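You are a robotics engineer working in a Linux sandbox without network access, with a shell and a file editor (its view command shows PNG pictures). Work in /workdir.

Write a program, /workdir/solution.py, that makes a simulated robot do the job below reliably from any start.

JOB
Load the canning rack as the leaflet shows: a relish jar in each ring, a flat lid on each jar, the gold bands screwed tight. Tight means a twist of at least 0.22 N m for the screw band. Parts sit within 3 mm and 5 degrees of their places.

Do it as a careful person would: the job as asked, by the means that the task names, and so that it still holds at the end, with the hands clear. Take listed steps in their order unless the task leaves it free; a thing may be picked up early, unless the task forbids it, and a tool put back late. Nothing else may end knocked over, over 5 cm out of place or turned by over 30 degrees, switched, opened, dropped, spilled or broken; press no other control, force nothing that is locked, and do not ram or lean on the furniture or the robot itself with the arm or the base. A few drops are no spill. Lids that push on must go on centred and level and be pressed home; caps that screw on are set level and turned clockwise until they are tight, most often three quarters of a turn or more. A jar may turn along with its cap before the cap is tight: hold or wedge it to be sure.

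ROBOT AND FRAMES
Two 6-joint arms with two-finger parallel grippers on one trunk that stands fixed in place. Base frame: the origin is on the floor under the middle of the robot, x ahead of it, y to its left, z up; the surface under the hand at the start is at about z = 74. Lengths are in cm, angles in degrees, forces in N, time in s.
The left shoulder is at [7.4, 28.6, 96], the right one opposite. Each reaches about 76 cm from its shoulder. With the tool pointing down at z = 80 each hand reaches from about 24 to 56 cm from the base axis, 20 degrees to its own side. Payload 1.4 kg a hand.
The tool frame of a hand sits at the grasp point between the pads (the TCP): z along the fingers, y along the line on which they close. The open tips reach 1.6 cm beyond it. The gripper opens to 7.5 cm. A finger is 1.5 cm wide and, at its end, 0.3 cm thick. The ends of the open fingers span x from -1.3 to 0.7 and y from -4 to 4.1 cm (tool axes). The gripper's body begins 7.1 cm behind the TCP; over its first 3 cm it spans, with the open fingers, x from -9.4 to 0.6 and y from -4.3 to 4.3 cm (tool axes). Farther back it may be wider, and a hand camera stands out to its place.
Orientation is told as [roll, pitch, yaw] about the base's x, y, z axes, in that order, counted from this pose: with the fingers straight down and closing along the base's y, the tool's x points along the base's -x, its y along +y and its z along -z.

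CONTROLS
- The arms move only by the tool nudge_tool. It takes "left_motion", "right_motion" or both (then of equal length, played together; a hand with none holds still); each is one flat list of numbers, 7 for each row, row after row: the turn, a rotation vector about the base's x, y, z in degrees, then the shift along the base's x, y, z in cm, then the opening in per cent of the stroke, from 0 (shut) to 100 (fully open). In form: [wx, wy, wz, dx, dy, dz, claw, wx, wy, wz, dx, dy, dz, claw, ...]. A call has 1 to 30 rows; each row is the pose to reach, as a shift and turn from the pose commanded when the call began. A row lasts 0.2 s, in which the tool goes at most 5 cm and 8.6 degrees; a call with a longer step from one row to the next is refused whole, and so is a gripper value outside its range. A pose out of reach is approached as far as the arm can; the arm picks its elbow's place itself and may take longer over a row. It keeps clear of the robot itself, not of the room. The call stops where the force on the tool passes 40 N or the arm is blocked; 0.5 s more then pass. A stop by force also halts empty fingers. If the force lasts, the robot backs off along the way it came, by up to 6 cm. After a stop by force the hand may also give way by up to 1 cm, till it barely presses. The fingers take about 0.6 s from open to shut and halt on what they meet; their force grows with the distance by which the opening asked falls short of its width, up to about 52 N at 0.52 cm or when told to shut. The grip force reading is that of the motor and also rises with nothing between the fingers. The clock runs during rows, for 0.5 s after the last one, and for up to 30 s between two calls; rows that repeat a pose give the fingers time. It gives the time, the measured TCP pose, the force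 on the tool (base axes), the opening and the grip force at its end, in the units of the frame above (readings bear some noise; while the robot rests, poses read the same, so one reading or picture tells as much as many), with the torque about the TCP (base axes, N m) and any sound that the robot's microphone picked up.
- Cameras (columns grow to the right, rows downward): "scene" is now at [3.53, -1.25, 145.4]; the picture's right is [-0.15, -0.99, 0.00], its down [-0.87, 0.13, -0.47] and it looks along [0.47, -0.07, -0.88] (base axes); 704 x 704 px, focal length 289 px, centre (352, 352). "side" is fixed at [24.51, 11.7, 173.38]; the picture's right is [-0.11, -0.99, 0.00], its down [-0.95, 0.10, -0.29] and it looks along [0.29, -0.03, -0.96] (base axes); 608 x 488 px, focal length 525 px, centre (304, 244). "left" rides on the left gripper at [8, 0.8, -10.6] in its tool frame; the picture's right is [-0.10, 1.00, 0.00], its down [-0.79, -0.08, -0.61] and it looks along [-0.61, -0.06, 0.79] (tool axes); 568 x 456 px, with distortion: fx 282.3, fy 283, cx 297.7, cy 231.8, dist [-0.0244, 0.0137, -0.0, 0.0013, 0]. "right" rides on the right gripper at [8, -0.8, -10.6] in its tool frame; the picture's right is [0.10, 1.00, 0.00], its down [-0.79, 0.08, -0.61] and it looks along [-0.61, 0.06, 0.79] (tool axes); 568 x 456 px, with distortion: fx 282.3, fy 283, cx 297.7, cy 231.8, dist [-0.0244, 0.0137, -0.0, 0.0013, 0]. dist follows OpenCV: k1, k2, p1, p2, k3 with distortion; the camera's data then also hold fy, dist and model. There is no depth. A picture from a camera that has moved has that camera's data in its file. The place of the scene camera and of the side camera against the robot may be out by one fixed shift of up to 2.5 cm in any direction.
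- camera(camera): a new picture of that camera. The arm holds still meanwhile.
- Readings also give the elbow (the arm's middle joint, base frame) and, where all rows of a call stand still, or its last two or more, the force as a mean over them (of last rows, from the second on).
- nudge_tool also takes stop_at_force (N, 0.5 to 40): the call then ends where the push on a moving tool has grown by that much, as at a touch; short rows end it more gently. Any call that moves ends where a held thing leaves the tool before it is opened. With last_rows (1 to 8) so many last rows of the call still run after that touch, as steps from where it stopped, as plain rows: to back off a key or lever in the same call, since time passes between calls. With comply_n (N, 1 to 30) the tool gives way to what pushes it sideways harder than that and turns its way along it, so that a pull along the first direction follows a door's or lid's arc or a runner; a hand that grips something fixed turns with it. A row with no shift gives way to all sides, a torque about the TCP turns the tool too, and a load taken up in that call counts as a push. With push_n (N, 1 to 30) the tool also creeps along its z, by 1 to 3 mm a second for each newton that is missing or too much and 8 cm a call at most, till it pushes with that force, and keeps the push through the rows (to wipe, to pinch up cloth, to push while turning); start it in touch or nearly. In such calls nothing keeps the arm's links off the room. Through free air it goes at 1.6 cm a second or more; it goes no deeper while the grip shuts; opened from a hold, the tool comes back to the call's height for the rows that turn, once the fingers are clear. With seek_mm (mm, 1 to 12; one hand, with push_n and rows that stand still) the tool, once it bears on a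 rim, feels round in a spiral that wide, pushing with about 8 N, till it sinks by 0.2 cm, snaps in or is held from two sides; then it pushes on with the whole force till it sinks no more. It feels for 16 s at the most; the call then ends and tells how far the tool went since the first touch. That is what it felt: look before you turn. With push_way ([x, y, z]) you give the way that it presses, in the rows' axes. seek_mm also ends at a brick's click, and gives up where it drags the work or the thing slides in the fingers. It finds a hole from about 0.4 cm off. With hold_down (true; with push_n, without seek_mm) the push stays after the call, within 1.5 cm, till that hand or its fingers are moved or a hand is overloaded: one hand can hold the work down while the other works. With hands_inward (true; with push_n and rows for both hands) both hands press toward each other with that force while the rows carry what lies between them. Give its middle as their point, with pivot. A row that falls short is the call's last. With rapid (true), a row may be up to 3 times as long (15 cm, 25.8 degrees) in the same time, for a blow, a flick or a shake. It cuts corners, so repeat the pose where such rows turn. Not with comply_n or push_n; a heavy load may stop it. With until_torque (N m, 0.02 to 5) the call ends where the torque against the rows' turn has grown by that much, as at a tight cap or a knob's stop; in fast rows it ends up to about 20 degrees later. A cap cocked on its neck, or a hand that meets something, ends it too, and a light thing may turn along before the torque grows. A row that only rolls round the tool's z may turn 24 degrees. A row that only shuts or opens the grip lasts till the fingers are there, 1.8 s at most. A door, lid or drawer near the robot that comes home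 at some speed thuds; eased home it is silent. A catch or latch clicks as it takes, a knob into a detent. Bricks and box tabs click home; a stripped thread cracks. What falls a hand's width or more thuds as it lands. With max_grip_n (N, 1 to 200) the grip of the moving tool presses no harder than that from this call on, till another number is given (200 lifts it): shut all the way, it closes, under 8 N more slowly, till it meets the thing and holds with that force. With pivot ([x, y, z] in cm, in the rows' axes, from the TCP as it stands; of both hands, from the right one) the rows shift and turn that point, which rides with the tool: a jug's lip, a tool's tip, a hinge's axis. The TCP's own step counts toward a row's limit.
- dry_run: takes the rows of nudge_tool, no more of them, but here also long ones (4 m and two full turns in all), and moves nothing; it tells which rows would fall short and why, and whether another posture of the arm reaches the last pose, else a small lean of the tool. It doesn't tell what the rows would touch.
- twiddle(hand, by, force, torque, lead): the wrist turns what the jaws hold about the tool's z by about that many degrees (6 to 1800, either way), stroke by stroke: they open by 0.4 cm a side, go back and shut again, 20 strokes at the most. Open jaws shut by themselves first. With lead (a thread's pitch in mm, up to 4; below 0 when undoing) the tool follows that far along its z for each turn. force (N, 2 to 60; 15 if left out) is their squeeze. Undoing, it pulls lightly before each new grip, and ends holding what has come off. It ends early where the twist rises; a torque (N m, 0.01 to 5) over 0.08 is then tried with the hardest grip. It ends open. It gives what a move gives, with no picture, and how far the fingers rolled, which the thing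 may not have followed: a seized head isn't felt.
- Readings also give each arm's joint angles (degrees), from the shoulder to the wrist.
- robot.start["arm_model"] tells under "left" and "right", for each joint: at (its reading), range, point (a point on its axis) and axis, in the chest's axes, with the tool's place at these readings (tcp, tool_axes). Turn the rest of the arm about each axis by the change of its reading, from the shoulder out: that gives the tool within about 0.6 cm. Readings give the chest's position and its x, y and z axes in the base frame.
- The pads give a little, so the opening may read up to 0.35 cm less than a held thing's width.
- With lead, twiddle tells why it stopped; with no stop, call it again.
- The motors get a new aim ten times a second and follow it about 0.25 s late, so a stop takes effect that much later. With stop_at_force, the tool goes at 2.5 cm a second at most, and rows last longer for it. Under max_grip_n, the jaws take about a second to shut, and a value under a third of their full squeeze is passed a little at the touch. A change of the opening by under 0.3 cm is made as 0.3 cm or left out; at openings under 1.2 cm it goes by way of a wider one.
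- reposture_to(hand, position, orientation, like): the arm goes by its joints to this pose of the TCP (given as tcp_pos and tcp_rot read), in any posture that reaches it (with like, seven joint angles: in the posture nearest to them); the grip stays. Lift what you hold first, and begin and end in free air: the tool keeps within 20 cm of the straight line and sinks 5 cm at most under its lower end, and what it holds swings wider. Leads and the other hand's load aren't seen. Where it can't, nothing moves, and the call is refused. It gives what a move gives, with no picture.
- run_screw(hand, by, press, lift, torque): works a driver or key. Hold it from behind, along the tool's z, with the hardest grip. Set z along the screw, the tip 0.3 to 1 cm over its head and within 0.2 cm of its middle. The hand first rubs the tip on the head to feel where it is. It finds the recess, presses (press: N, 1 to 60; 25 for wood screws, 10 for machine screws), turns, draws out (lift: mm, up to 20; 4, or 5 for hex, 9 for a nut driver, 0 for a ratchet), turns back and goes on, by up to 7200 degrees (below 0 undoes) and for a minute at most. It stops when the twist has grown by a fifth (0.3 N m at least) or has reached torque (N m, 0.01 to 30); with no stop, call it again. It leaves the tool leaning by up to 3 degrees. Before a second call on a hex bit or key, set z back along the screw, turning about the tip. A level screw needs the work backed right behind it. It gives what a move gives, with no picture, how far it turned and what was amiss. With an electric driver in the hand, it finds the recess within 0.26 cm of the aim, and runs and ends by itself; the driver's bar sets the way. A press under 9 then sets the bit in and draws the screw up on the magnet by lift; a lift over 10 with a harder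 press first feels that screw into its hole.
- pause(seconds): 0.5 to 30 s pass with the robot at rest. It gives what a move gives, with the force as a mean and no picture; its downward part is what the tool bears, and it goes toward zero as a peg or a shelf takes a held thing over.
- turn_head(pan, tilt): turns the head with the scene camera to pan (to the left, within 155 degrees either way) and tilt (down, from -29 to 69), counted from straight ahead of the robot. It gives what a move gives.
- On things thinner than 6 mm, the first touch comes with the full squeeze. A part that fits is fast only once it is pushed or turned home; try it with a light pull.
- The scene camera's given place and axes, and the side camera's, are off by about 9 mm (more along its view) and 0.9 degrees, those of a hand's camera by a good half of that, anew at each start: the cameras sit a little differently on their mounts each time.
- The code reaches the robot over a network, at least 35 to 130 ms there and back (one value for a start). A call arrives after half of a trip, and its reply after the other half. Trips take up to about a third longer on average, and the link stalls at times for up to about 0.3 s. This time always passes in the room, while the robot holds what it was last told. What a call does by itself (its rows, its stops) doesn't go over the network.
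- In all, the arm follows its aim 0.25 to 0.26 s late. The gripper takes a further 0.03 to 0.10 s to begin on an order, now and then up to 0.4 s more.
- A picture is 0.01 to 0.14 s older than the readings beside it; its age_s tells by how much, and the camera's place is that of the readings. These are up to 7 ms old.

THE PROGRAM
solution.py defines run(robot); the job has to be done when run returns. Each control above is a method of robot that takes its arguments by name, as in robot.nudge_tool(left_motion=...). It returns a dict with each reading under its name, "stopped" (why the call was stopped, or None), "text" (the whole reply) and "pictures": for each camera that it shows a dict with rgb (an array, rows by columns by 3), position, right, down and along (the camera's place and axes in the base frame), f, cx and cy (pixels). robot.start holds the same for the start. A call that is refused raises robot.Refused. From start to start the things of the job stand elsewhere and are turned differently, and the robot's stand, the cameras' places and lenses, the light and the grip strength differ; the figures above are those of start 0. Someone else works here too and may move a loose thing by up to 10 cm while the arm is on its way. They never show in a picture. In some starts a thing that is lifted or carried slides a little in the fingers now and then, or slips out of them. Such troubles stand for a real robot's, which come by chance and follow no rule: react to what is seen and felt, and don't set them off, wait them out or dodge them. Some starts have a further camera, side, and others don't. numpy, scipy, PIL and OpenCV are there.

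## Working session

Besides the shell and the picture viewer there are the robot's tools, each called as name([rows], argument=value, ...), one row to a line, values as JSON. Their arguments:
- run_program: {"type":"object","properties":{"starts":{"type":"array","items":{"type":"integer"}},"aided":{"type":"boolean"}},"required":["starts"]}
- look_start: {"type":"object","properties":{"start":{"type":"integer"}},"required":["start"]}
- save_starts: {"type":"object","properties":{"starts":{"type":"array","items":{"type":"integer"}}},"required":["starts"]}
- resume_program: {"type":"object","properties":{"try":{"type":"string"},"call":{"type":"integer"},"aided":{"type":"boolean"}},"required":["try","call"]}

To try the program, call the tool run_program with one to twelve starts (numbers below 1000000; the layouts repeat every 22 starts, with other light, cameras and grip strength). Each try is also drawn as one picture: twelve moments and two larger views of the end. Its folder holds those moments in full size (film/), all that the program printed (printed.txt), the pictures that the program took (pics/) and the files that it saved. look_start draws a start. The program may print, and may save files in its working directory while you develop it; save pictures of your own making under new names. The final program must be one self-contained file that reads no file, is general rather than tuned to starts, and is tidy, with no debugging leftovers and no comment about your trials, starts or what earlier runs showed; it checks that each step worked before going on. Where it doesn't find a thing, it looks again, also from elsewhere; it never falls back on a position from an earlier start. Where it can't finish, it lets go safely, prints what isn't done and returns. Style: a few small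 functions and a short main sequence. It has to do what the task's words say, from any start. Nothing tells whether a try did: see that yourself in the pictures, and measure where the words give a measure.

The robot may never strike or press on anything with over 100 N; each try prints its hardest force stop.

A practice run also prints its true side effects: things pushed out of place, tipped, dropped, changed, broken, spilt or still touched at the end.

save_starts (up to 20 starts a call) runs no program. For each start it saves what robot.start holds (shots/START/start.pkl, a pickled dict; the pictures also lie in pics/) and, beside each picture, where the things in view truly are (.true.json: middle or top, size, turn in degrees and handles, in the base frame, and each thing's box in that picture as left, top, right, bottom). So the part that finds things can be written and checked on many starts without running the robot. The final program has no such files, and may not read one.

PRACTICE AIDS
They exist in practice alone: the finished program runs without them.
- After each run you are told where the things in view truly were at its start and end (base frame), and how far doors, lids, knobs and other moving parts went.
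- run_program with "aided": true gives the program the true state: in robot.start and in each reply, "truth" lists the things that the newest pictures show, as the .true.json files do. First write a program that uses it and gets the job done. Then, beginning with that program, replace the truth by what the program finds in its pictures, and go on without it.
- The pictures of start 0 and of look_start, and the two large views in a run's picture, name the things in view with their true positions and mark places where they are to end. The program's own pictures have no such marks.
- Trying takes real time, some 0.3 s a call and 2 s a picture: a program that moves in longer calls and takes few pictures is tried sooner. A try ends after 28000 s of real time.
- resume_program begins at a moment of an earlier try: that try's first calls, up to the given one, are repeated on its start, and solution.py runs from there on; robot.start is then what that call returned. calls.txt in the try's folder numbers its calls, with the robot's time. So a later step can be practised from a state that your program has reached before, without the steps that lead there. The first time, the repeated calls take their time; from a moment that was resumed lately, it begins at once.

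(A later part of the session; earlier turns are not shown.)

```bash
cd /workdir; cat dev/x7.py; cat dev/dbg.py; cat dev/build.sh; cat dev/ed.py
```

```text
# deliberate drops, to practise the recoveries
_seat_jar=seat_jar;DROPS=[0];MAX_TROUBLE=9
def seat_jar(arm,bench,ring,plan):
    rng=np.random.default_rng(int(abs(bench.home[0][0])*1000)+DROPS[0]);DROPS[0]+=1
    way=spin(rng.uniform(0,360))@[1,0,0]
    if DROPS[0]==1:
        near=max(way*s for s in(1,))*1 if 0 else way
        point,axes=arm.goal;point=point+UP*4+(arm.shoulder-point)*[1,1,0]*np.clip(1-46/span(point,arm.shoulder),0,1)*(span(point,bench.centre)>99)
        log('DROP topple',way);arm.move(point,speed=6)
        if span(point,arm.shoulder)>60: return _seat_jar(arm,bench,ring,plan)
        try: arm.move(point,rot(way*38)@axes,speed=6,rest=2)
        except Trouble: pass
    elif DROPS[0] in(2,3):
        bring_over(arm,bench,ring,plan);d=rng.uniform(.7,2.2);log('DROP ring',ring,way*d)
        point,axes=arm.goal;arm.move(point+way*d-UP*.8,speed=4,rest=2)
    else: return _seat_jar(arm,bench,ring,plan)
    arm.jaws(100);arm.load=None
    raise Trouble('dropped')
_load_next=load_next
def load_next(head,arms,bench):
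    if min(bench.held)>0 or CLOCK[1]>420: raise SystemError('enough')
    return _load_next(head,arms,bench)
hook('recover',before=lambda h,a,b:CLOCK[1]>420 and (_ for _ in ()).throw(SystemError('enough')))


import pickle, traceback, sys, time
np.set_printoptions(precision=2,suppress=True,linewidth=200)
_f=open('out.txt','w');LOG=[];TRUTH=[];CLOCK=[0,0];KNOWN={};STATE={}
NAMES={'jar':'relish jar','lid':'flat lid','band':'screw band','rack':'canning rack'}
def log(*a): _print(f'{CLOCK[1]}',*a,file=_f,flush=True)
_print=print
class Spy:
    def __init__(s,robot): s.r=robot;s.start=robot.start;s.Refused=robot.Refused
    def __getattr__(s,n):
        def call(**k):
            r=getattr(s.r,n)(**k);CLOCK[1]+=1
            if 'time_s' in r: CLOCK[0]=r['time_s']
            if 'truth' in r and r['truth']: TRUTH[:]=r['truth']
            extra=[l for l in r['text'].split('\n') if l and not l.startswith(('left_','right_','time_s','chest','head','stops so far')) and 'joints allow' not in l and not('leant on' in l and STATE.update(leant=STATE.get('leant',0)+1)or STATE.get('leant',0)>4 and 'leant on' in l)]
            if n=='nudge_tool' and (r['stopped'] or extra): log('   !!',r['stopped'],*extra)
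            return r
        return call
def keep(view,tag,**kw):
    d={k:v for k,v in view.__dict__.items() if k not in('marks','rgb','logs','edges')};d['rgb']=cv2.imencode('.png',view.rgb.astype(np.uint8))[1].tobytes()
    view.index=len(LOG);LOG.append(dict(tag=tag,view=d,truth=list(TRUTH),call=CLOCK[1],fits=[],**kw))
def dump():
    if sys.exc_info()[0]: traceback.print_exc(file=_f)
    pickle.dump(LOG,open('log.pkl','wb'));pickle.dump(STATE.get('lags'),open('lags.pkl','wb'))
def true_of(kind,p,T=None):
    T=[t for t in (TRUTH if T is None else T) if t['name']==NAMES[kind]]
    if not T: return None
    t=dict(min(T,key=lambda t:np.linalg.norm(np.array(t['centre'])-UP*SIZE[kind][1]/2-p)));t['foot']=np.array(t['centre'])-UP*({'jar':3.9,'lid':.15,'band':.7,'rack':1.8}[kind]);return t
def ps(p): return f'{p.arm.name[0]}{"N" if p.grip is NECK else ""} p{p.pitch} h{p.heading:.0f} c{p.cost:.1f}' if p else None
def stack(ring):
    b=STATE['bench'];r=true_of('rack',UP);o=''
    if not r: return 'no rack'
    y=b.yaw+wrap(r['yaw']-b.yaw,90);c=r['foot']+spin(y+90*ring)@RING;base=c
    for k in KINDS:
        t=true_of(k,c+UP*SEAT[k])
        if t and span(t['foot'],c)<4: o+=f" {k} {t['foot']-base*[1,1,0]-UP*(PLATE+SEAT[k])} y{t['yaw']:.0f} t{t['tilt']}";base=t['foot'] if k=='jar' else base
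    return o+f" rack {r['foot'][:2]} {r['yaw']:.0f}"
def hook(name,before=None,after=None,cls=None):
    f=getattr(cls,name) if cls else globals()[name]
    def g(*a,**k):
        if before: before(*a,**k)
        r=f(*a,**k)
        if after: after(r,*a,**k)
        return r
    setattr(cls,name,g) if cls else globals().__setitem__(name,g)
def caller2(): return [f.name for f in traceback.extract_stack() if f.name not in('g','caller2','_fit','<genexpr>','refit')][-1]
def caller():
    return '/'.join([f.name for f in traceback.extract_stack() if f.name not in('g','caller','<lambda>','look','look_down','run','<listcomp>','<module>','load_next')][-1:])
hook('look',after=lambda v,a:keep(v,caller(),arm=a.name,load=a.load and a.load[:2],rack=STATE.get('bench') and (STATE['bench'].centre,STATE['bench'].yaw,list(STATE['bench'].held))),cls=Arm)
hook('look',after=lambda v,a:keep(v,'scene'),cls=Head)
def _fit(r,view,kind,guess,radius,doubt=.3):
    if hasattr(view,'index'): LOG[view.index]['fits'].append((kind,guess,radius,doubt,*r))
    if (doubt!=.03 or radius!=.8):
        t=true_of(kind.replace('body','jar').replace('closed','jar'),r[0]);caller2()!='find_load' and log(f'   fit#{view.index} {kind} moved {r[0]-guess} s{r[1]:.2f}',(f"err {r[0]-t['foot']} t{t['tilt']}" if t else ''))
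hook('fit',after=_fit)
def _sight(r,b,v):
    t=true_of('rack',UP);'bench' in STATE and log(f'   sight#{v.index}',bool(r),(f"err {b.centre-t['foot']} {wrap(b.yaw-t['yaw'],180):.1f}" if t else ''))
hook('sight',after=_sight,cls=Bench)
def _note(r,v,b,c):
    o='';STATE['notes']=STATE.get('notes',0)+1
    if STATE['notes']>MAX_NOTES: raise SystemError('too many looks')
    for k in KINDS:
        for f in r[k]:
            t=true_of(k,f);o+=f' {k[0]}({f[0]:.0f},{f[1]:.0f})'+(f"{span(f,t['foot']):.1f}" if t else '?')
    log(f' note#{v.index}',o,[len(b.loose[k]) for k in KINDS])
hook('note_parts',after=_note)
hook('calibrate',after=lambda r,arms,c:log('cal',r[0],round(r[1]),r[2],*[a.mount for a in arms]))
def _prep(b,h,arms):
    STATE.update(bench=b,head=h,arms=arms);t=true_of('rack',UP);log('bench',b.centre,round(b.yaw),'head',h.error,t and (t['foot'],t['yaw']))
hook('prepare',after=_prep)
hook('next_move',after=lambda r,arms,b,k,s:log('NEXT',k,b.loose[k][r[0]],ps(r[1]),'ring',r[2]))
hook('plan_for',after=lambda r,*a:log(' plan',ps(r[0]),'->',ps(r[1])))
hook('shut',after=lambda r,a,g:log(f'   shut w{a.width} trim{a.trim[:3]}'))
hook('bring_over',after=lambda r,a,b,ring,ax:(STATE.update(ring=ring),log('   over: held',a.load[1],'target-ring',r-b.ring(ring))))
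hook('lower',after=lambda r,a,f,g:a.load[0]=='jar' and log('   low',stack(STATE['ring'])))
for n in('seat_jar','seat_lid','seat_band'): hook(n,after=lambda r,a,b,ring,p:log(' SEATED',stack(ring)))
hook('swing',after=lambda r,a,f,g,p,s,e,**k:s>e and (log(f'   step {s-e:.0f} w{rotvec(a.pose[1]@a.goal[1].T)[2]:.1f} tw{a.twist}') if g is TURN else log(f'   swing {s-e:.0f} miss {a.pose[0]-a.goal[0]} tw{a.twist}',stack(STATE['ring']))))
hook('tighten',before=lambda b,ring,h,t:(STATE.update(ring=ring),log('TIGHTEN',ring,ps(h),ps(t))),after=lambda r,b,ring,h,t:log(' TIGHT',stack(ring)))
hook('face_band',after=lambda r,b,p,f:log('   faced',r-f))
hook('face_jar',after=lambda r,b,p,f:log('   faced',r-f))
hook('twist_band',after=lambda r,p,f:log('   stroke',r if r is None else round(r,2),p.arm.width,stack(STATE['ring'])))
hook('feel_for_neck',after=lambda x,a,f:log(f'   felt lag{lag(a):.2f} r0',stack(STATE['ring'])))
hook('uncovered',after=lambda r,v,m:log('   relish',np.nanmean(v.sample(v.marks,grid(m,1.7,.2))[:,0]).round(2)))
hook('way_to_slide',after=lambda r,arms,route:log('SLIDE',ps(r[0]),r[1],route[0].centre,round(route[0].yaw),'->',r[2][-1].centre,round(r[2][-1].yaw)))
hook('start_band',after=lambda r,a,*f:log(f'   started lag{lag(a):.2f}',stack(STATE['ring'])))
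hook('line_up',before=lambda a,f,g:log(f'   line_up lag{lag(a):.2f}'),after=lambda r,a,f,g:log('   lined',stack(STATE['ring'])))
def _rg(top): return int(np.argmin([span(top,STATE['bench'].ring(i)) for i in range(4)]))
hook('shift_jar',before=lambda arms,b,t,s:log('CENTRE',_rg(t),s,stack(_rg(t))),after=lambda r,arms,b,t,s:log('  centred',stack(_rg(t))))
hook('view_rack',after=lambda v,a,b:log('  rings',b.held,*[np.array([likeness(v,k,grid(b.ring(i)+UP*SEAT[k],.8,.2)).max() for k in KINDS]) for i in range(4)]))
hook('read_ring',after=lambda r,a,b,ring:log('READ',ring,r,stack(ring)))
hook('recover',after=lambda r,h,a,b:log('RECOVERED',b.held))
hook('spot_to_lay',after=lambda r,*a:log(' LAY',*r))
hook('free_spot',after=lambda r,*a:log(' SETDOWN',*r))
hook('leaning',after=lambda r,v,f:log('LEAN',r,_jars()));hook('right_jar',after=lambda r,*a:log(' RIGHTED',_jars()))
hook('fit_fallen',after=lambda r,v,n:log('FALLEN',n,r))
def _jars(): return [(t['centre'],t['tilt'],t['yaw']) for t in TRUTH if t['name']=='relish jar']
hook('stand_up',before=lambda *a:log('STANDUP',_jars()),after=lambda r,*a:log(' STOOD',_jars()))
hook('take_up',after=lambda r,*a:log(' take_up',ps(r)))
def _follow(r,a,path,**k):
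    m=a.pose[0]-a.goal[0];STATE.setdefault('lags',[]).append((a.name,a.load and a.load[0],a.goal[0],m,a.trim.copy(),k,a.reply[a.name+'_wrist_force']))
    if np.linalg.norm(m)>1.5: log('   lag',m,a.load and a.load[0],k)
hook('follow',after=_follow,cls=Arm)
def _back(*a):
    if not sys.exc_info()[0]: return log('SAID',*a)
    log('TROUBLE',sys.exc_info()[1],'@',[f.name for f in traceback.extract_tb(sys.exc_info()[2]) if f.name!='g'][1:]);STATE['n']=STATE.get('n',0)+1
    if STATE['n']>MAX_TROUBLE: raise SystemError('too much trouble') from None
print=_back
MAX_TROUBLE=14;MAX_NOTES=160;SAVED={}
def _save(*a):
    h,arms,b=STATE['head'],STATE['arms'],STATE['bench']
    SAVED[CLOCK[1]]=pickle.dumps((h.error,[{k:v for k,v in a.__dict__.items() if k not in('robot','reply','sightings','load')} for a in arms],dict(b.__dict__,failures=[])));pickle.dump(SAVED,open('states.pkl','wb'));log('STEP',b.held)
hook('load_next',before=_save);hook('centre_jars',before=_save);hook('tighten_next',before=_save)
_run=run
def run(robot):
    t0=time.time()
    try:
        robot=Spy(robot);_run(robot)
    except SystemError as e: log('GAVEUP',e)
    except Exception: traceback.print_exc(file=_f)
    finally:
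        try:
            if 'head' in STATE:
                STATE['head'].look()
                for i in range(4): log('END',i,STATE['bench'].held[i],stack(i))
        finally: log('real',round(time.time()-t0));dump()
cd /workdir && cat src/*.py dev/dbg.py "$@" > solution.py && python3 -m py_compile solution.py && wc -l solution.py
def sub(f,*pairs):
    f='/workdir/'+f;s=open(f).read()
    for a,b in zip(pairs[::2],pairs[1::2]):
        assert s.count(a)==1,(f,a,s.count(a))
        s=s.replace(a,b)
    open(f,'w').write(s)
def cut(f,a,b,new):
    f='/workdir/'+f;s=open(f).read();assert s.count(a)==1,(a,s.count(a));i=s.index(a);j=s.index(b,i+1) if b else len(s)
    open(f,'w').write(s[:i]+new+s[j:])
```

```bash
cd /workdir; for d in runs/055_start*; do echo == $d; grep -E "DROP|TROUBLE|LEAN|RIGHTED|READ|FALLEN|STOOD|GAVEUP" $d/out.txt | cut -c1-230; done; ls dev
```

```text
== runs/055_start233
40 DROP topple [ 0.32 -0.95  0.  ]
43 TROUBLE dropped @ ['work', 'load_next', 'load_next', 'seat_jar']
53 LEAN None [([33.6, 42.1, 77.9], 0, -47.0), ([35.4, 26.9, 77.9], 0, 15.0), ([44.4, 25.9, 77.9], 0, -9.0), ([58.6, 32.6, 77.9], 0, -88.0)]
53 READ 3 (0, None)  rack [37.3  7.5] -3
58 FALLEN [59.13 31.28 74.  ] None
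61 FALLEN [45.21 24.65 73.99] None
64 FALLEN [36.18 25.49 74.  ] None
67 FALLEN [34.48 40.27 74.  ] None
77 DROP ring 3 [-1.21  1.13  0.  ]
79 TROUBLE dropped @ ['work', 'load_next', 'load_next', 'seat_jar']
89 LEAN None [([33.6, 42.1, 77.9], 0, -47.0), ([42.9, 1.6, 79.7], 48, 21.0), ([44.4, 25.9, 77.9], 0, -9.0), ([58.6, 32.6, 77.9], 0, -88.0)]
89 READ 3 (1, None)  jar [ 1.08 -0.88  1.  ] y21 t48 rack [37.3  7.5] -3
94 FALLEN [59.09 31.29 74.  ] None
97 FALLEN [45.21 24.65 73.99] None
100 FALLEN [34.49 40.28 74.  ] None
111 DROP ring 2 [-0.37 -1.7   0.  ]
113 TROUBLE dropped @ ['work', 'load_next', 'load_next', 'seat_jar']
123 LEAN [0.14 1.94 0.  ] [([33.6, 42.1, 77.9], 0, -47.0), ([42.9, 1.6, 79.7], 48, 21.0), ([32.4, 4.1, 79.6], 33, -45.0), ([58.6, 32.6, 77.9], 0, -88.0)]
131 TROUBLE the right arm stopped: stopped in row 7 (right hand): the held thing left the tool; the commanded pose is now the measured one @ ['recover', 'mend_ring', 'read_ring', 'view_ring', 'right_jar', 'move', 'follow', 'send']
141 LEAN [0.83 1.46 0.  ] [([33.6, 42.1, 77.9], 0, -47.0), ([42.9, 1.6, 79.7], 48, 21.0), ([32.7, 3.9, 79.6], 27, -47.0), ([58.6, 32.6, 77.9], 0, -88.0)]
149 TROUBLE the right arm stopped: stopped in row 7 (right hand): the held thing left the tool; the commanded pose is now the measured one @ ['recover', 'mend_ring', 'read_ring', 'view_ring', 'right_jar', 'move', 'follow', 'send']
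159 LEAN None [([33.6, 42.1, 77.9], 0, -47.0), ([42.9, 1.6, 79.7], 48, 21.0), ([32.1, 3.0, 78.7], 0, -54.0), ([58.6, 32.6, 77.9], 0, -88.0)]
159 READ 2 (1, None)  jar [-0.18  0.02  0.  ] y-54 t0 rack [37.3  7.5] -3
164 FALLEN [59.15 31.29 74.  ] None
167 FALLEN [34.49 40.41 74.  ] None
202 GAVEUP enough
== runs/055_start234
26 TROUBLE the rack has moved @ ['prepare', 'learn_arms']
63 DROP topple [0.71 0.7  0.  ]
66 TROUBLE dropped @ ['work', 'load_next', 'load_next', 'seat_jar']
76 LEAN None [([27.7, 13.6, 77.9], 0, 23.0), ([36.6, 34.3, 77.9], 0, 100.0), ([50.9, 35.8, 77.9], 0, -11.0), ([54.3, 23.6, 77.9], 0, 87.0)]
76 READ 2 (0, None)  rack [48.6  7.2] -90
81 FALLEN [28.77 13.68 74.  ] None
84 FALLEN [51.53 35.92 74.  ] None
87 FALLEN [55.03 23.99 74.  ] None
90 FALLEN [37.19 34.24 74.  ] None
96 TROUBLE the jar is not where it was @ ['work', 'load_next', 'load_next', 'find_again']
108 FALLEN [28.76 13.68 74.  ] None
111 FALLEN [51.53 35.91 74.  ] None
114 FALLEN [54.93 23.93 74.  ] None
117 FALLEN [37.36 34.48 74.  ] None
123 TROUBLE the jar is not where it was @ ['work', 'load_next', 'load_next', 'find_again']
135 FALLEN [51.54 35.95 74.  ] None
138 FALLEN [28.76 13.69 74.  ] None
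141 FALLEN [54.91 23.88 74.  ] None
144 FALLEN [37.16 34.24 74.  ] None
150 TROUBLE the jar is not where it was @ ['work', 'load_next', 'load_next', 'find_again']
162 FALLEN [28.77 13.69 74.01] None
165 FALLEN [51.51 35.94 74.  ] None
168 FALLEN [54.92 23.95 74.  ] None
171 FALLEN [37.21 34.22 74.  ] None
177 TROUBLE the jar is not where it was @ ['work', 'load_next', 'load_next', 'find_again']
189 FALLEN [28.7  13.66 73.99] None
192 FALLEN [51.53 35.9  74.  ] None
195 FALLEN [54.92 23.95 74.  ] None
198 FALLEN [37.34 34.3  73.99] None
204 TROUBLE the jar is not where it was @ ['work', 'load_next', 'load_next', 'find_again']
216 FALLEN [51.52 35.93 74.  ] None
219 FALLEN [28.76 13.69 74.  ] None
222 FALLEN [54.93 23.96 74.  ] None
225 FALLEN [37.27 34.37 74.  ] None
237 DROP ring 2 [-1.31 -1.05  0.  ]
239 TROUBLE dropped @ ['work', 'load_next', 'load_next', 'seat_jar']
249 LEAN [1.51 0.85 0.  ] [([54.6, 3.1, 79.6], 43, -24.0), ([36.6, 34.3, 77.9], 0, 100.0), ([50.9, 35.8, 77.9], 0, -11.0), ([54.3, 23.6, 77.9], 0, 87.0)]
255 TROUBLE the left arm stopped: stopped in row 5 (left hand): the held thing left the tool; the commanded pose is now the measured one @ ['recover', 'mend_ring', 'read_ring', 'view_ring', 'right_jar', 'jaws', 'send']
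265 LEAN None [([54.0, 2.7, 78.7], 0, -8.0), ([36.6, 34.3, 77.9], 0, 100.0), ([50.9, 35.8, 77.9], 0, -11.0), ([54.3, 23.6, 77.9], 0, 87.0)]
265 READ 2 (1, None)  jar [0.24 0.1  0.  ] y-8 t0 rack [48.9  7.3] -89
270 FALLEN [51.51 35.96 74.  ] None
273 FALLEN [54.96 23.77 74.  ] None
276 FALLEN [37.33 34.45 73.99] None
291 DROP ring 3 [-0.64  0.57  0.  ]
293 TROUBLE dropped @ ['work', 'load_next', 'load_next', 'seat_jar']
293 GAVEUP too much trouble
== runs/055_start237
40 DROP topple [-0.99  0.17  0.  ]
43 TROUBLE dropped @ ['work', 'load_next', 'load_next', 'seat_jar']
53 LEAN None [([50.0, 24.1, 77.9], 0, 87.0), ([60.5, 27.9, 77.9], 0, -68.0), ([72.1, 3.7, 77.9], 0, -169.0), ([59.8, 13.4, 77.9], 0, -38.0)]
53 READ 3 (0, None)  rack [48.4  1.1] -135
58 FALLEN [60.   27.95 74.  ] None
61 FALLEN [59.34 13.63 74.  ] None
64 FALLEN [49.52 24.28 74.  ] None
67 FALLEN [71.19  4.15 74.  ] None
77 DROP ring 3 [-0.51  0.95  0.  ]
79 TROUBLE dropped @ ['work', 'load_next', 'load_next', 'seat_jar']
89 LEAN [ 1.29 -1.36  0.  ] [([56.1, 0.1, 79.7], 46, 41.0), ([60.5, 27.9, 77.9], 0, -68.0), ([72.1, 3.7, 77.9], 0, -169.0), ([59.8, 13.4, 77.9], 0, -38.0)]
94 TROUBLE the right arm stopped: stopped in row 1 (right hand): the held thing left the tool; the commanded pose is now the measured one @ ['recover', 'mend_ring', 'read_ring', 'view_ring', 'right_jar', 'jaws', 'send']
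104 LEAN None [([55.8, -0.2, 78.7], 0, 52.0), ([60.5, 27.9, 77.9], 0, -68.0), ([72.1, 3.7, 77.9], 0, -169.0), ([59.8, 13.4, 77.9], 0, -38.0)]
104 READ 3 (1, None)  jar [ 0.05 -0.25  0.  ] y52 t0 rack [49.   0.4] -138
109 FALLEN [59.94 27.96 74.  ] None
112 FALLEN [59.35 13.64 74.  ] None
115 FALLEN [71.2   4.15 74.  ] None
127 DROP ring 2 [0.32 1.35 0.  ]
129 TROUBLE dropped @ ['work', 'load_next', 'load_next', 'seat_jar']
139 LEAN None [([55.8, -0.2, 78.7], 0, 52.0), ([48.5, -6.2, 78.7], 0, -119.0), ([72.1, 3.7, 77.9], 0, -169.0), ([59.8, 13.4, 77.9], 0, -38.0)]
139 READ 2 (1, None)  jar [-0.15  0.15  0.  ] y-119 t0 rack [49.   0.4] -138
144 FALLEN [59.34 13.64 74.  ] None
147 FALLEN [71.19  4.15 74.  ] None
201 GAVEUP enough
== runs/055_start238
34 TROUBLE the jar is not where it was @ ['work', 'load_next', 'load_next', 'find_again']
46 FALLEN [27.91 14.52 73.99] None
49 FALLEN [61.66 37.9  74.  ] None
52 FALLEN [35.53 33.73 74.  ] None
55 FALLEN [27.87  2.36 73.99] None
64 DROP topple [ 0.87 -0.5   0.  ]
67 TROUBLE dropped @ ['work', 'load_next', 'load_next', 'seat_jar']
77 LEAN None [([31.0, 26.5, 77.9], 0, -123.0), ([37.0, 33.9, 77.9], 0, 18.0), ([28.2, 13.7, 77.9], 0, 64.0), ([62.2, 36.1, 77.9], 0, -139.0)]
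77 READ 2 (0, None)  rack [49.6 16.7] -87
82 FALLEN [27.91 14.53 73.99] None
85 FALLEN [36.14 34.83 74.  ] None
88 FALLEN [30.29 27.24 74.  ] None
91 FALLEN [61.69 37.91 74.  ] None
103 DROP ring 2 [-2.14 -0.05  0.  ]
105 TROUBLE dropped @ ['work', 'load_next', 'load_next', 'seat_jar']
115 LEAN None [([31.0, 26.5, 77.9], 0, -123.0), ([56.0, 12.2, 79.6], 46, -52.0), ([28.2, 13.7, 77.9], 0, 64.0), ([62.2, 36.1, 77.9], 0, -139.0)]
115 READ 2 (1, None)  jar [1.28 0.02 0.9 ] y-52 t46 rack [49.7 16.7] -87
120 FALLEN [27.91 14.53 73.99] None
123 FALLEN [30.39 27.35 74.  ] None
126 FALLEN [61.67 37.82 74.  ] None
135 TROUBLE the left arm stopped: stopped in row 9 (left hand): the held thing left the tool; the commanded pose is now the measured one @ ['work', 'load_next', 'load_next', 'seat_jar', 'bring_over', 'travel', 'follow', 'send']
145 LEAN None [([31.0, 26.5, 77.9], 0, -123.0), ([56.0, 12.2, 79.6], 46, -52.0), ([33.4, 14.9, 77.9], 0, 93.0), ([62.2, 36.1, 77.9], 0, -139.0)]
145 READ 3 (0, None)  rack [49.7 16.7] -87
150 FALLEN [32.88 15.77 74.  ] None
153 FALLEN [30.41 27.35 74.  ] None
156 FALLEN [61.66 37.82 74.  ] None
203 GAVEUP enough
== runs/055_start240
40 DROP topple [ 0.15 -0.99  0.  ]
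43 TROUBLE dropped @ ['work', 'load_next', 'load_next', 'seat_jar']
53 LEAN None [([49.3, 20.9, 77.9], 0, -127.0), ([75.2, 15.7, 77.9], 0, -52.0), ([66.8, 27.6, 77.9], 0, 75.0), ([53.6, 30.1, 77.9], 0, 58.0)]
53 READ 3 (0, None)  rack [55.5  8.1] -135
58 FALLEN [53.62 30.54 74.  ] None
61 FALLEN [49.02 21.25 74.  ] None
64 FALLEN [67.02 27.92 74.  ] None
67 FALLEN [74.99 15.65 74.  ] None
78 DROP ring 3 [-0.19  0.7   0.  ]
80 TROUBLE dropped @ ['work', 'load_next', 'load_next', 'seat_jar']
90 LEAN None [([62.2, 8.2, 78.7], 0, -104.0), ([75.2, 15.7, 77.9], 0, -52.0), ([66.8, 27.6, 77.9], 0, 75.0), ([53.6, 30.1, 77.9], 0, 58.0)]
90 READ 3 (1, None)  jar [-0.16  0.1   0.  ] y-104 t0 rack [55.6  8.1] -135
95 FALLEN [53.64 30.58 74.  ] None
98 FALLEN [74.97 15.69 74.  ] None
101 FALLEN [66.9  27.88 74.  ] None
112 DROP ring 2 [0.93 0.61 0.  ]
114 TROUBLE dropped @ ['work', 'load_next', 'load_next', 'seat_jar']
124 LEAN None [([62.2, 8.2, 78.7], 0, -104.0), ([75.2, 15.7, 77.9], 0, -52.0), ([66.8, 27.6, 77.9], 0, 75.0), ([55.7, 1.2, 78.7], 0, 32.0)]
124 READ 2 (1, None)  jar [ 0.1  -0.14  0.  ] y32 t0 rack [55.6  8.1] -135
129 FALLEN [66.68 27.77 74.  ] None
132 FALLEN [75.01 15.68 74.  ] None
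157 TROUBLE the left arm stopped: stopped in row 6 (left hand): the held thing left the tool; the commanded pose is now the measured one @ ['work', 'load_next', 'load_next', 'set_down', 'put_down', 'travel', 'follow', 'send']
169 FALLEN [72.5  16.51 74.  ] None
203 GAVEUP enough
== runs/055_start241
58 DROP topple [-0.91  0.42  0.  ]
61 TROUBLE dropped @ ['work', 'load_next', 'load_next', 'seat_jar']
71 LEAN None [([26.6, 48.9, 77.9], 0, 133.0), ([49.3, 52.7, 77.9], 0, 11.0), ([47.8, 39.4, 77.9], 0, -15.0), ([38.2, 53.8, 77.9], 0, 62.0)]
71 READ 0 (0, None)  rack [30.9 18.3] -9
76 FALLEN [47.3  39.12 74.  ] None
79 FALLEN [26.74 48.52 74.  ] None
82 FALLEN [49.5  52.89 74.02] None
85 FALLEN [38.31 54.32 74.  ] None
95 DROP ring 0 [ 0.13 -1.12  0.  ]
97 TROUBLE dropped @ ['work', 'load_next', 'load_next', 'seat_jar']
107 LEAN None [([26.6, 48.9, 77.9], 0, 133.0), ([49.3, 52.7, 77.9], 0, 11.0), ([36.3, 22.2, 78.7], 0, 17.0), ([38.2, 53.8, 77.9], 0, 62.0)]
107 READ 0 (1, None)  jar [-0.07 -0.07  0.  ] y17 t0 rack [30.9 18.3] -9
112 FALLEN [26.75 48.5  74.  ] None
115 FALLEN [49.46 52.88 74.02] None
118 FALLEN [38.29 54.24 74.02] None
131 DROP ring 2 [ 1.58 -0.24  0.  ]
133 TROUBLE dropped @ ['work', 'load_next', 'load_next', 'seat_jar']
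143 LEAN [-1.77 -0.06  0.  ] [([24.3, 14.2, 79.6], 32, -32.0), ([49.3, 52.7, 77.9], 0, 11.0), ([36.3, 22.2, 78.7], 0, 17.0), ([38.2, 53.8, 77.9], 0, 62.0)]
150 TROUBLE the left arm stopped: stopped in row 2 (left hand): the held thing left the tool; the commanded pose is now the measured one @ ['recover', 'mend_ring', 'read_ring', 'view_ring', 'right_jar', 'settle', 'send']
160 LEAN None [([25.7, 14.4, 78.7], 0, -27.0), ([49.3, 52.7, 77.9], 0, 11.0), ([36.3, 22.2, 78.7], 0, 17.0), ([38.2, 53.8, 77.9], 0, 62.0)]
160 READ 2 (1, None)  jar [0.27 0.07 0.  ] y-27 t0 rack [30.9 18.3] -9
165 FALLEN [38.23 54.38 74.  ] None
168 FALLEN [49.55 53.26 74.01] None
198 GAVEUP enough
== runs/055_start242
38 DROP topple [-0.77 -0.64  0.  ]
41 TROUBLE dropped @ ['work', 'load_next', 'load_next', 'seat_jar']
51 LEAN None [([54.5, 22.4, 77.9], 0, 130.0), ([65.8, 25.9, 77.9], 0, 83.0), ([37.1, -1.2, 77.0], 90, 141.0), ([76.9, 13.0, 77.9], 0, -154.0)]
51 READ 3 (0, None)  rack [57.5  0.4] -138
67 FALLEN [36.71 -0.23 73.99] (array([37.29, -1.51, 76.84]), 230, 90)
69 FALLEN [36.71 -0.23 73.99] (array([37.39, -1.73, 76.93]), 230, 90)
86  STOOD [([54.5, 22.4, 77.9], 0, 130.0), ([65.8, 25.9, 77.9], 0, 83.0), ([41.5, -5.3, 77.9], 0, -54.0), ([76.9, 13.0, 77.9], 0, -154.0)]
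90 FALLEN [42. -5. 74.] None
94 FALLEN [65.34 24.73 74.  ] None
97 FALLEN [54.31 21.05 74.  ] None
100 FALLEN [77.04 11.7  74.  ] None
114 TROUBLE the jar is not where it should be @ ['work', 'load_next', 'load_next', 'seat_jar', 'bring_over', 'find_load', 'refit']
117 TROUBLE the left arm stopped: out of reach @ ['recover', 'clear_hands', 'hop', 'send']
131 LEAN None [([55.6, 17.3, 77.9], 0, 125.0), ([65.8, 25.9, 77.9], 0, 83.0), ([41.5, -5.3, 77.9], 0, -54.0), ([76.9, 13.0, 77.9], 0, -154.0)]
131 READ 3 (0, None)  rack [57.6  0.1] -139
136 FALLEN [76.19 12.14 74.  ] None
139 FALLEN [55.39 16.15 74.  ] None
142 FALLEN [65.33 24.72 74.  ] None
146 FALLEN [42.01 -5.66 74.  ] None
157 DROP ring 3 [-0.88  0.92  0.  ]
159 TROUBLE dropped @ ['work', 'load_next', 'load_next', 'seat_jar']
169 LEAN [ 1.24 -1.79  0.  ] [([55.6, 17.3, 77.9], 0, 125.0), ([65.8, 25.9, 77.9], 0, 83.0), ([65.2, -1.2, 79.6], 34, -49.0), ([76.9, 13.0, 77.9], 0, -154.0)]
181  RIGHTED [([55.6, 17.3, 77.9], 0, 125.0), ([65.8, 25.9, 77.9], 0, 83.0), ([63.8, 0.1, 79.6], 32, -49.0), ([76.9, 13.0, 77.9], 0, -154.0)]
188 LEAN [ 1.23 -1.67  0.  ] [([55.6, 17.3, 77.9], 0, 125.0), ([65.8, 25.9, 77.9], 0, 83.0), ([63.8, 0.1, 79.6], 32, -49.0), ([76.9, 13.0, 77.9], 0, -154.0)]
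200  RIGHTED [([55.6, 17.3, 77.9], 0, 125.0), ([65.8, 25.9, 77.9], 0, 83.0), ([62.8, 1.0, 78.7], 0, -51.0), ([76.9, 13.0, 77.9], 0, -154.0)]
205 LEAN None [([55.6, 17.3, 77.9], 0, 125.0), ([65.8, 25.9, 77.9], 0, 83.0), ([62.8, 1.0, 78.7], 0, -51.0), ([76.9, 13.0, 77.9], 0, -154.0)]
205 READ 3 (1, None)  jar [-0.16  0.12  0.  ] y-51 t0 rack [56.2  1. ] -136
210 FALLEN [55.48 16.11 73.99] None
213 FALLEN [76.01 12.11 74.  ] None
216 FALLEN [65.32 24.74 74.  ] None
295 GAVEUP enough
== runs/055_start243
37 DROP topple [1.   0.09 0.  ]
40 TROUBLE dropped @ ['work', 'load_next', 'load_next', 'seat_jar']
50 LEAN None [([42.5, 43.0, 77.9], 0, 112.0), ([54.9, 44.2, 77.9], 0, -173.0), ([31.5, 30.6, 77.9], 0, 146.0), ([53.8, 31.5, 77.9], 0, 34.0)]
50 READ 2 (0, None)  rack [39. 12.] -88
55 FALLEN [53.59 30.5  74.  ] None
58 FALLEN [31.6  29.76 74.  ] None
61 FALLEN [54.66 43.06 74.  ] None
64 FALLEN [42.28 41.97 74.  ] None
75 DROP ring 2 [-0.7  -0.15  0.  ]
77 TROUBLE dropped @ ['work', 'load_next', 'load_next', 'seat_jar']
87 LEAN None [([42.5, 43.0, 77.9], 0, 112.0), ([54.9, 44.2, 77.9], 0, -173.0), ([43.7, 7.1, 78.7], 0, 141.0), ([53.8, 31.5, 77.9], 0, 34.0)]
87 READ 2 (1, None)  jar [-0.16 -0.1   0.  ] y141 t0 rack [39.  11.9] -89
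92 FALLEN [53.59 30.5  73.99] None
95 FALLEN [54.58 43.03 74.  ] None
98 FALLEN [42.45 42.11 74.  ] None
112 DROP ring 0 [-1.26  0.3   0.  ]
114 TROUBLE dropped @ ['work', 'load_next', 'load_next', 'seat_jar']
124 LEAN None [([42.5, 43.0, 77.9], 0, 112.0), ([54.9, 44.2, 77.9], 0, -173.0), ([43.8, 7.1, 78.7], 0, 141.0), ([35.4, 16.3, 79.7], 42, 20.0)]
124 READ 0 (1, None)  jar [ 1.26 -0.3   1.  ] y20 t42 rack [39.  11.9] -89
129 FALLEN [54.56 43.04 74.  ] None
132 FALLEN [42.46 42.1  74.  ] None
158 TROUBLE the rack is not where it should be @ ['work', 'load_next', 'load_next', 'seat_jar', 'seat_jar', 'bring_over']
178 LEAN None [([34.2, 6.9, 78.7], 0, -15.0), ([53.8, 16.6, 77.9], 0, 75.0), ([43.8, 7.1, 78.7], 0, 141.0), ([35.4, 16.3, 79.7], 42, 20.0)]
178 READ 3 (0, None)  rack [39.  11.9] -89
183 FALLEN [53.56 15.83 74.  ] None
199 GAVEUP enough
build.sh
cal.pkl
cal.py
cams1.pkl
carve.py
ctx.sh
data.py
dbg.py
ds.py
e1.py
e10.py
e11.py
e12.py
e2.py
e3.py
e4.py
e5.py
e6.py
e7.py
e8.py
e9.py
ed.py
exp1.py
exp2.py
gt.py
kin0.py
lay.py
lib0.py
lint.py
m1.txt
m2.txt
mock.py
mont.py
old_core.py
ov.py
plan_view.py
plot.py
pm.py
resume.py
show.py
sights.pkl
sim.py
sol036.py
src039
src042
src044
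src046
src049
src050
src052
sum.sh
t1.py
t10.py
t100.py
t101.py
t102.py
t103.py
t104.py
t105.py
t106.py
t11.py
t12.py
t13.py
t14.py
t15.py
t16.py
t17.py
t18.py
t19.py
t2.py
t20.py
t21.py
t22.py
t23.py
t24.py
t25.py
t26.py
t27.py
t28.py
t29.py
t3.py
t30.py
t31.py
t32.py
t33.py
t34.py
t35.py
t36.py
t37.py
t38.py
t39.py
t4.py
t40.py
t41.py
t42.py
t43.py
t44.py
t45.py
t46.py
t47.py
t48.py
t49.py
t5.py
t50.py
t51.py
t52.py
t53.py
t54.py
t55.py
t56.py
t57.py
t58.py
t6.py
t60.py
t61.py
t62.py
t63.py
t64.py
t65.py
t66.py
t67.py
t68.py
t69.py
t7.py
t70.py
t71.py
t72.py
t73.py
t74.py
t75.py
t76.py
t77.py
t78.py
t79.py
t8.py
t80.py
t81.py
t82.py
t83.py
t84.py
t85.py
t86.py
t9.py
t90.py
t91.py
t92.py
t93.py
t94.py
t95.py
t96.py
t97.py
t98.py
t99.py
vis0.py
x1.py
x2.py
x3.py
x4.py
x5.py
x6.py
x7.py
x_dry.py
x_stretch.py
```

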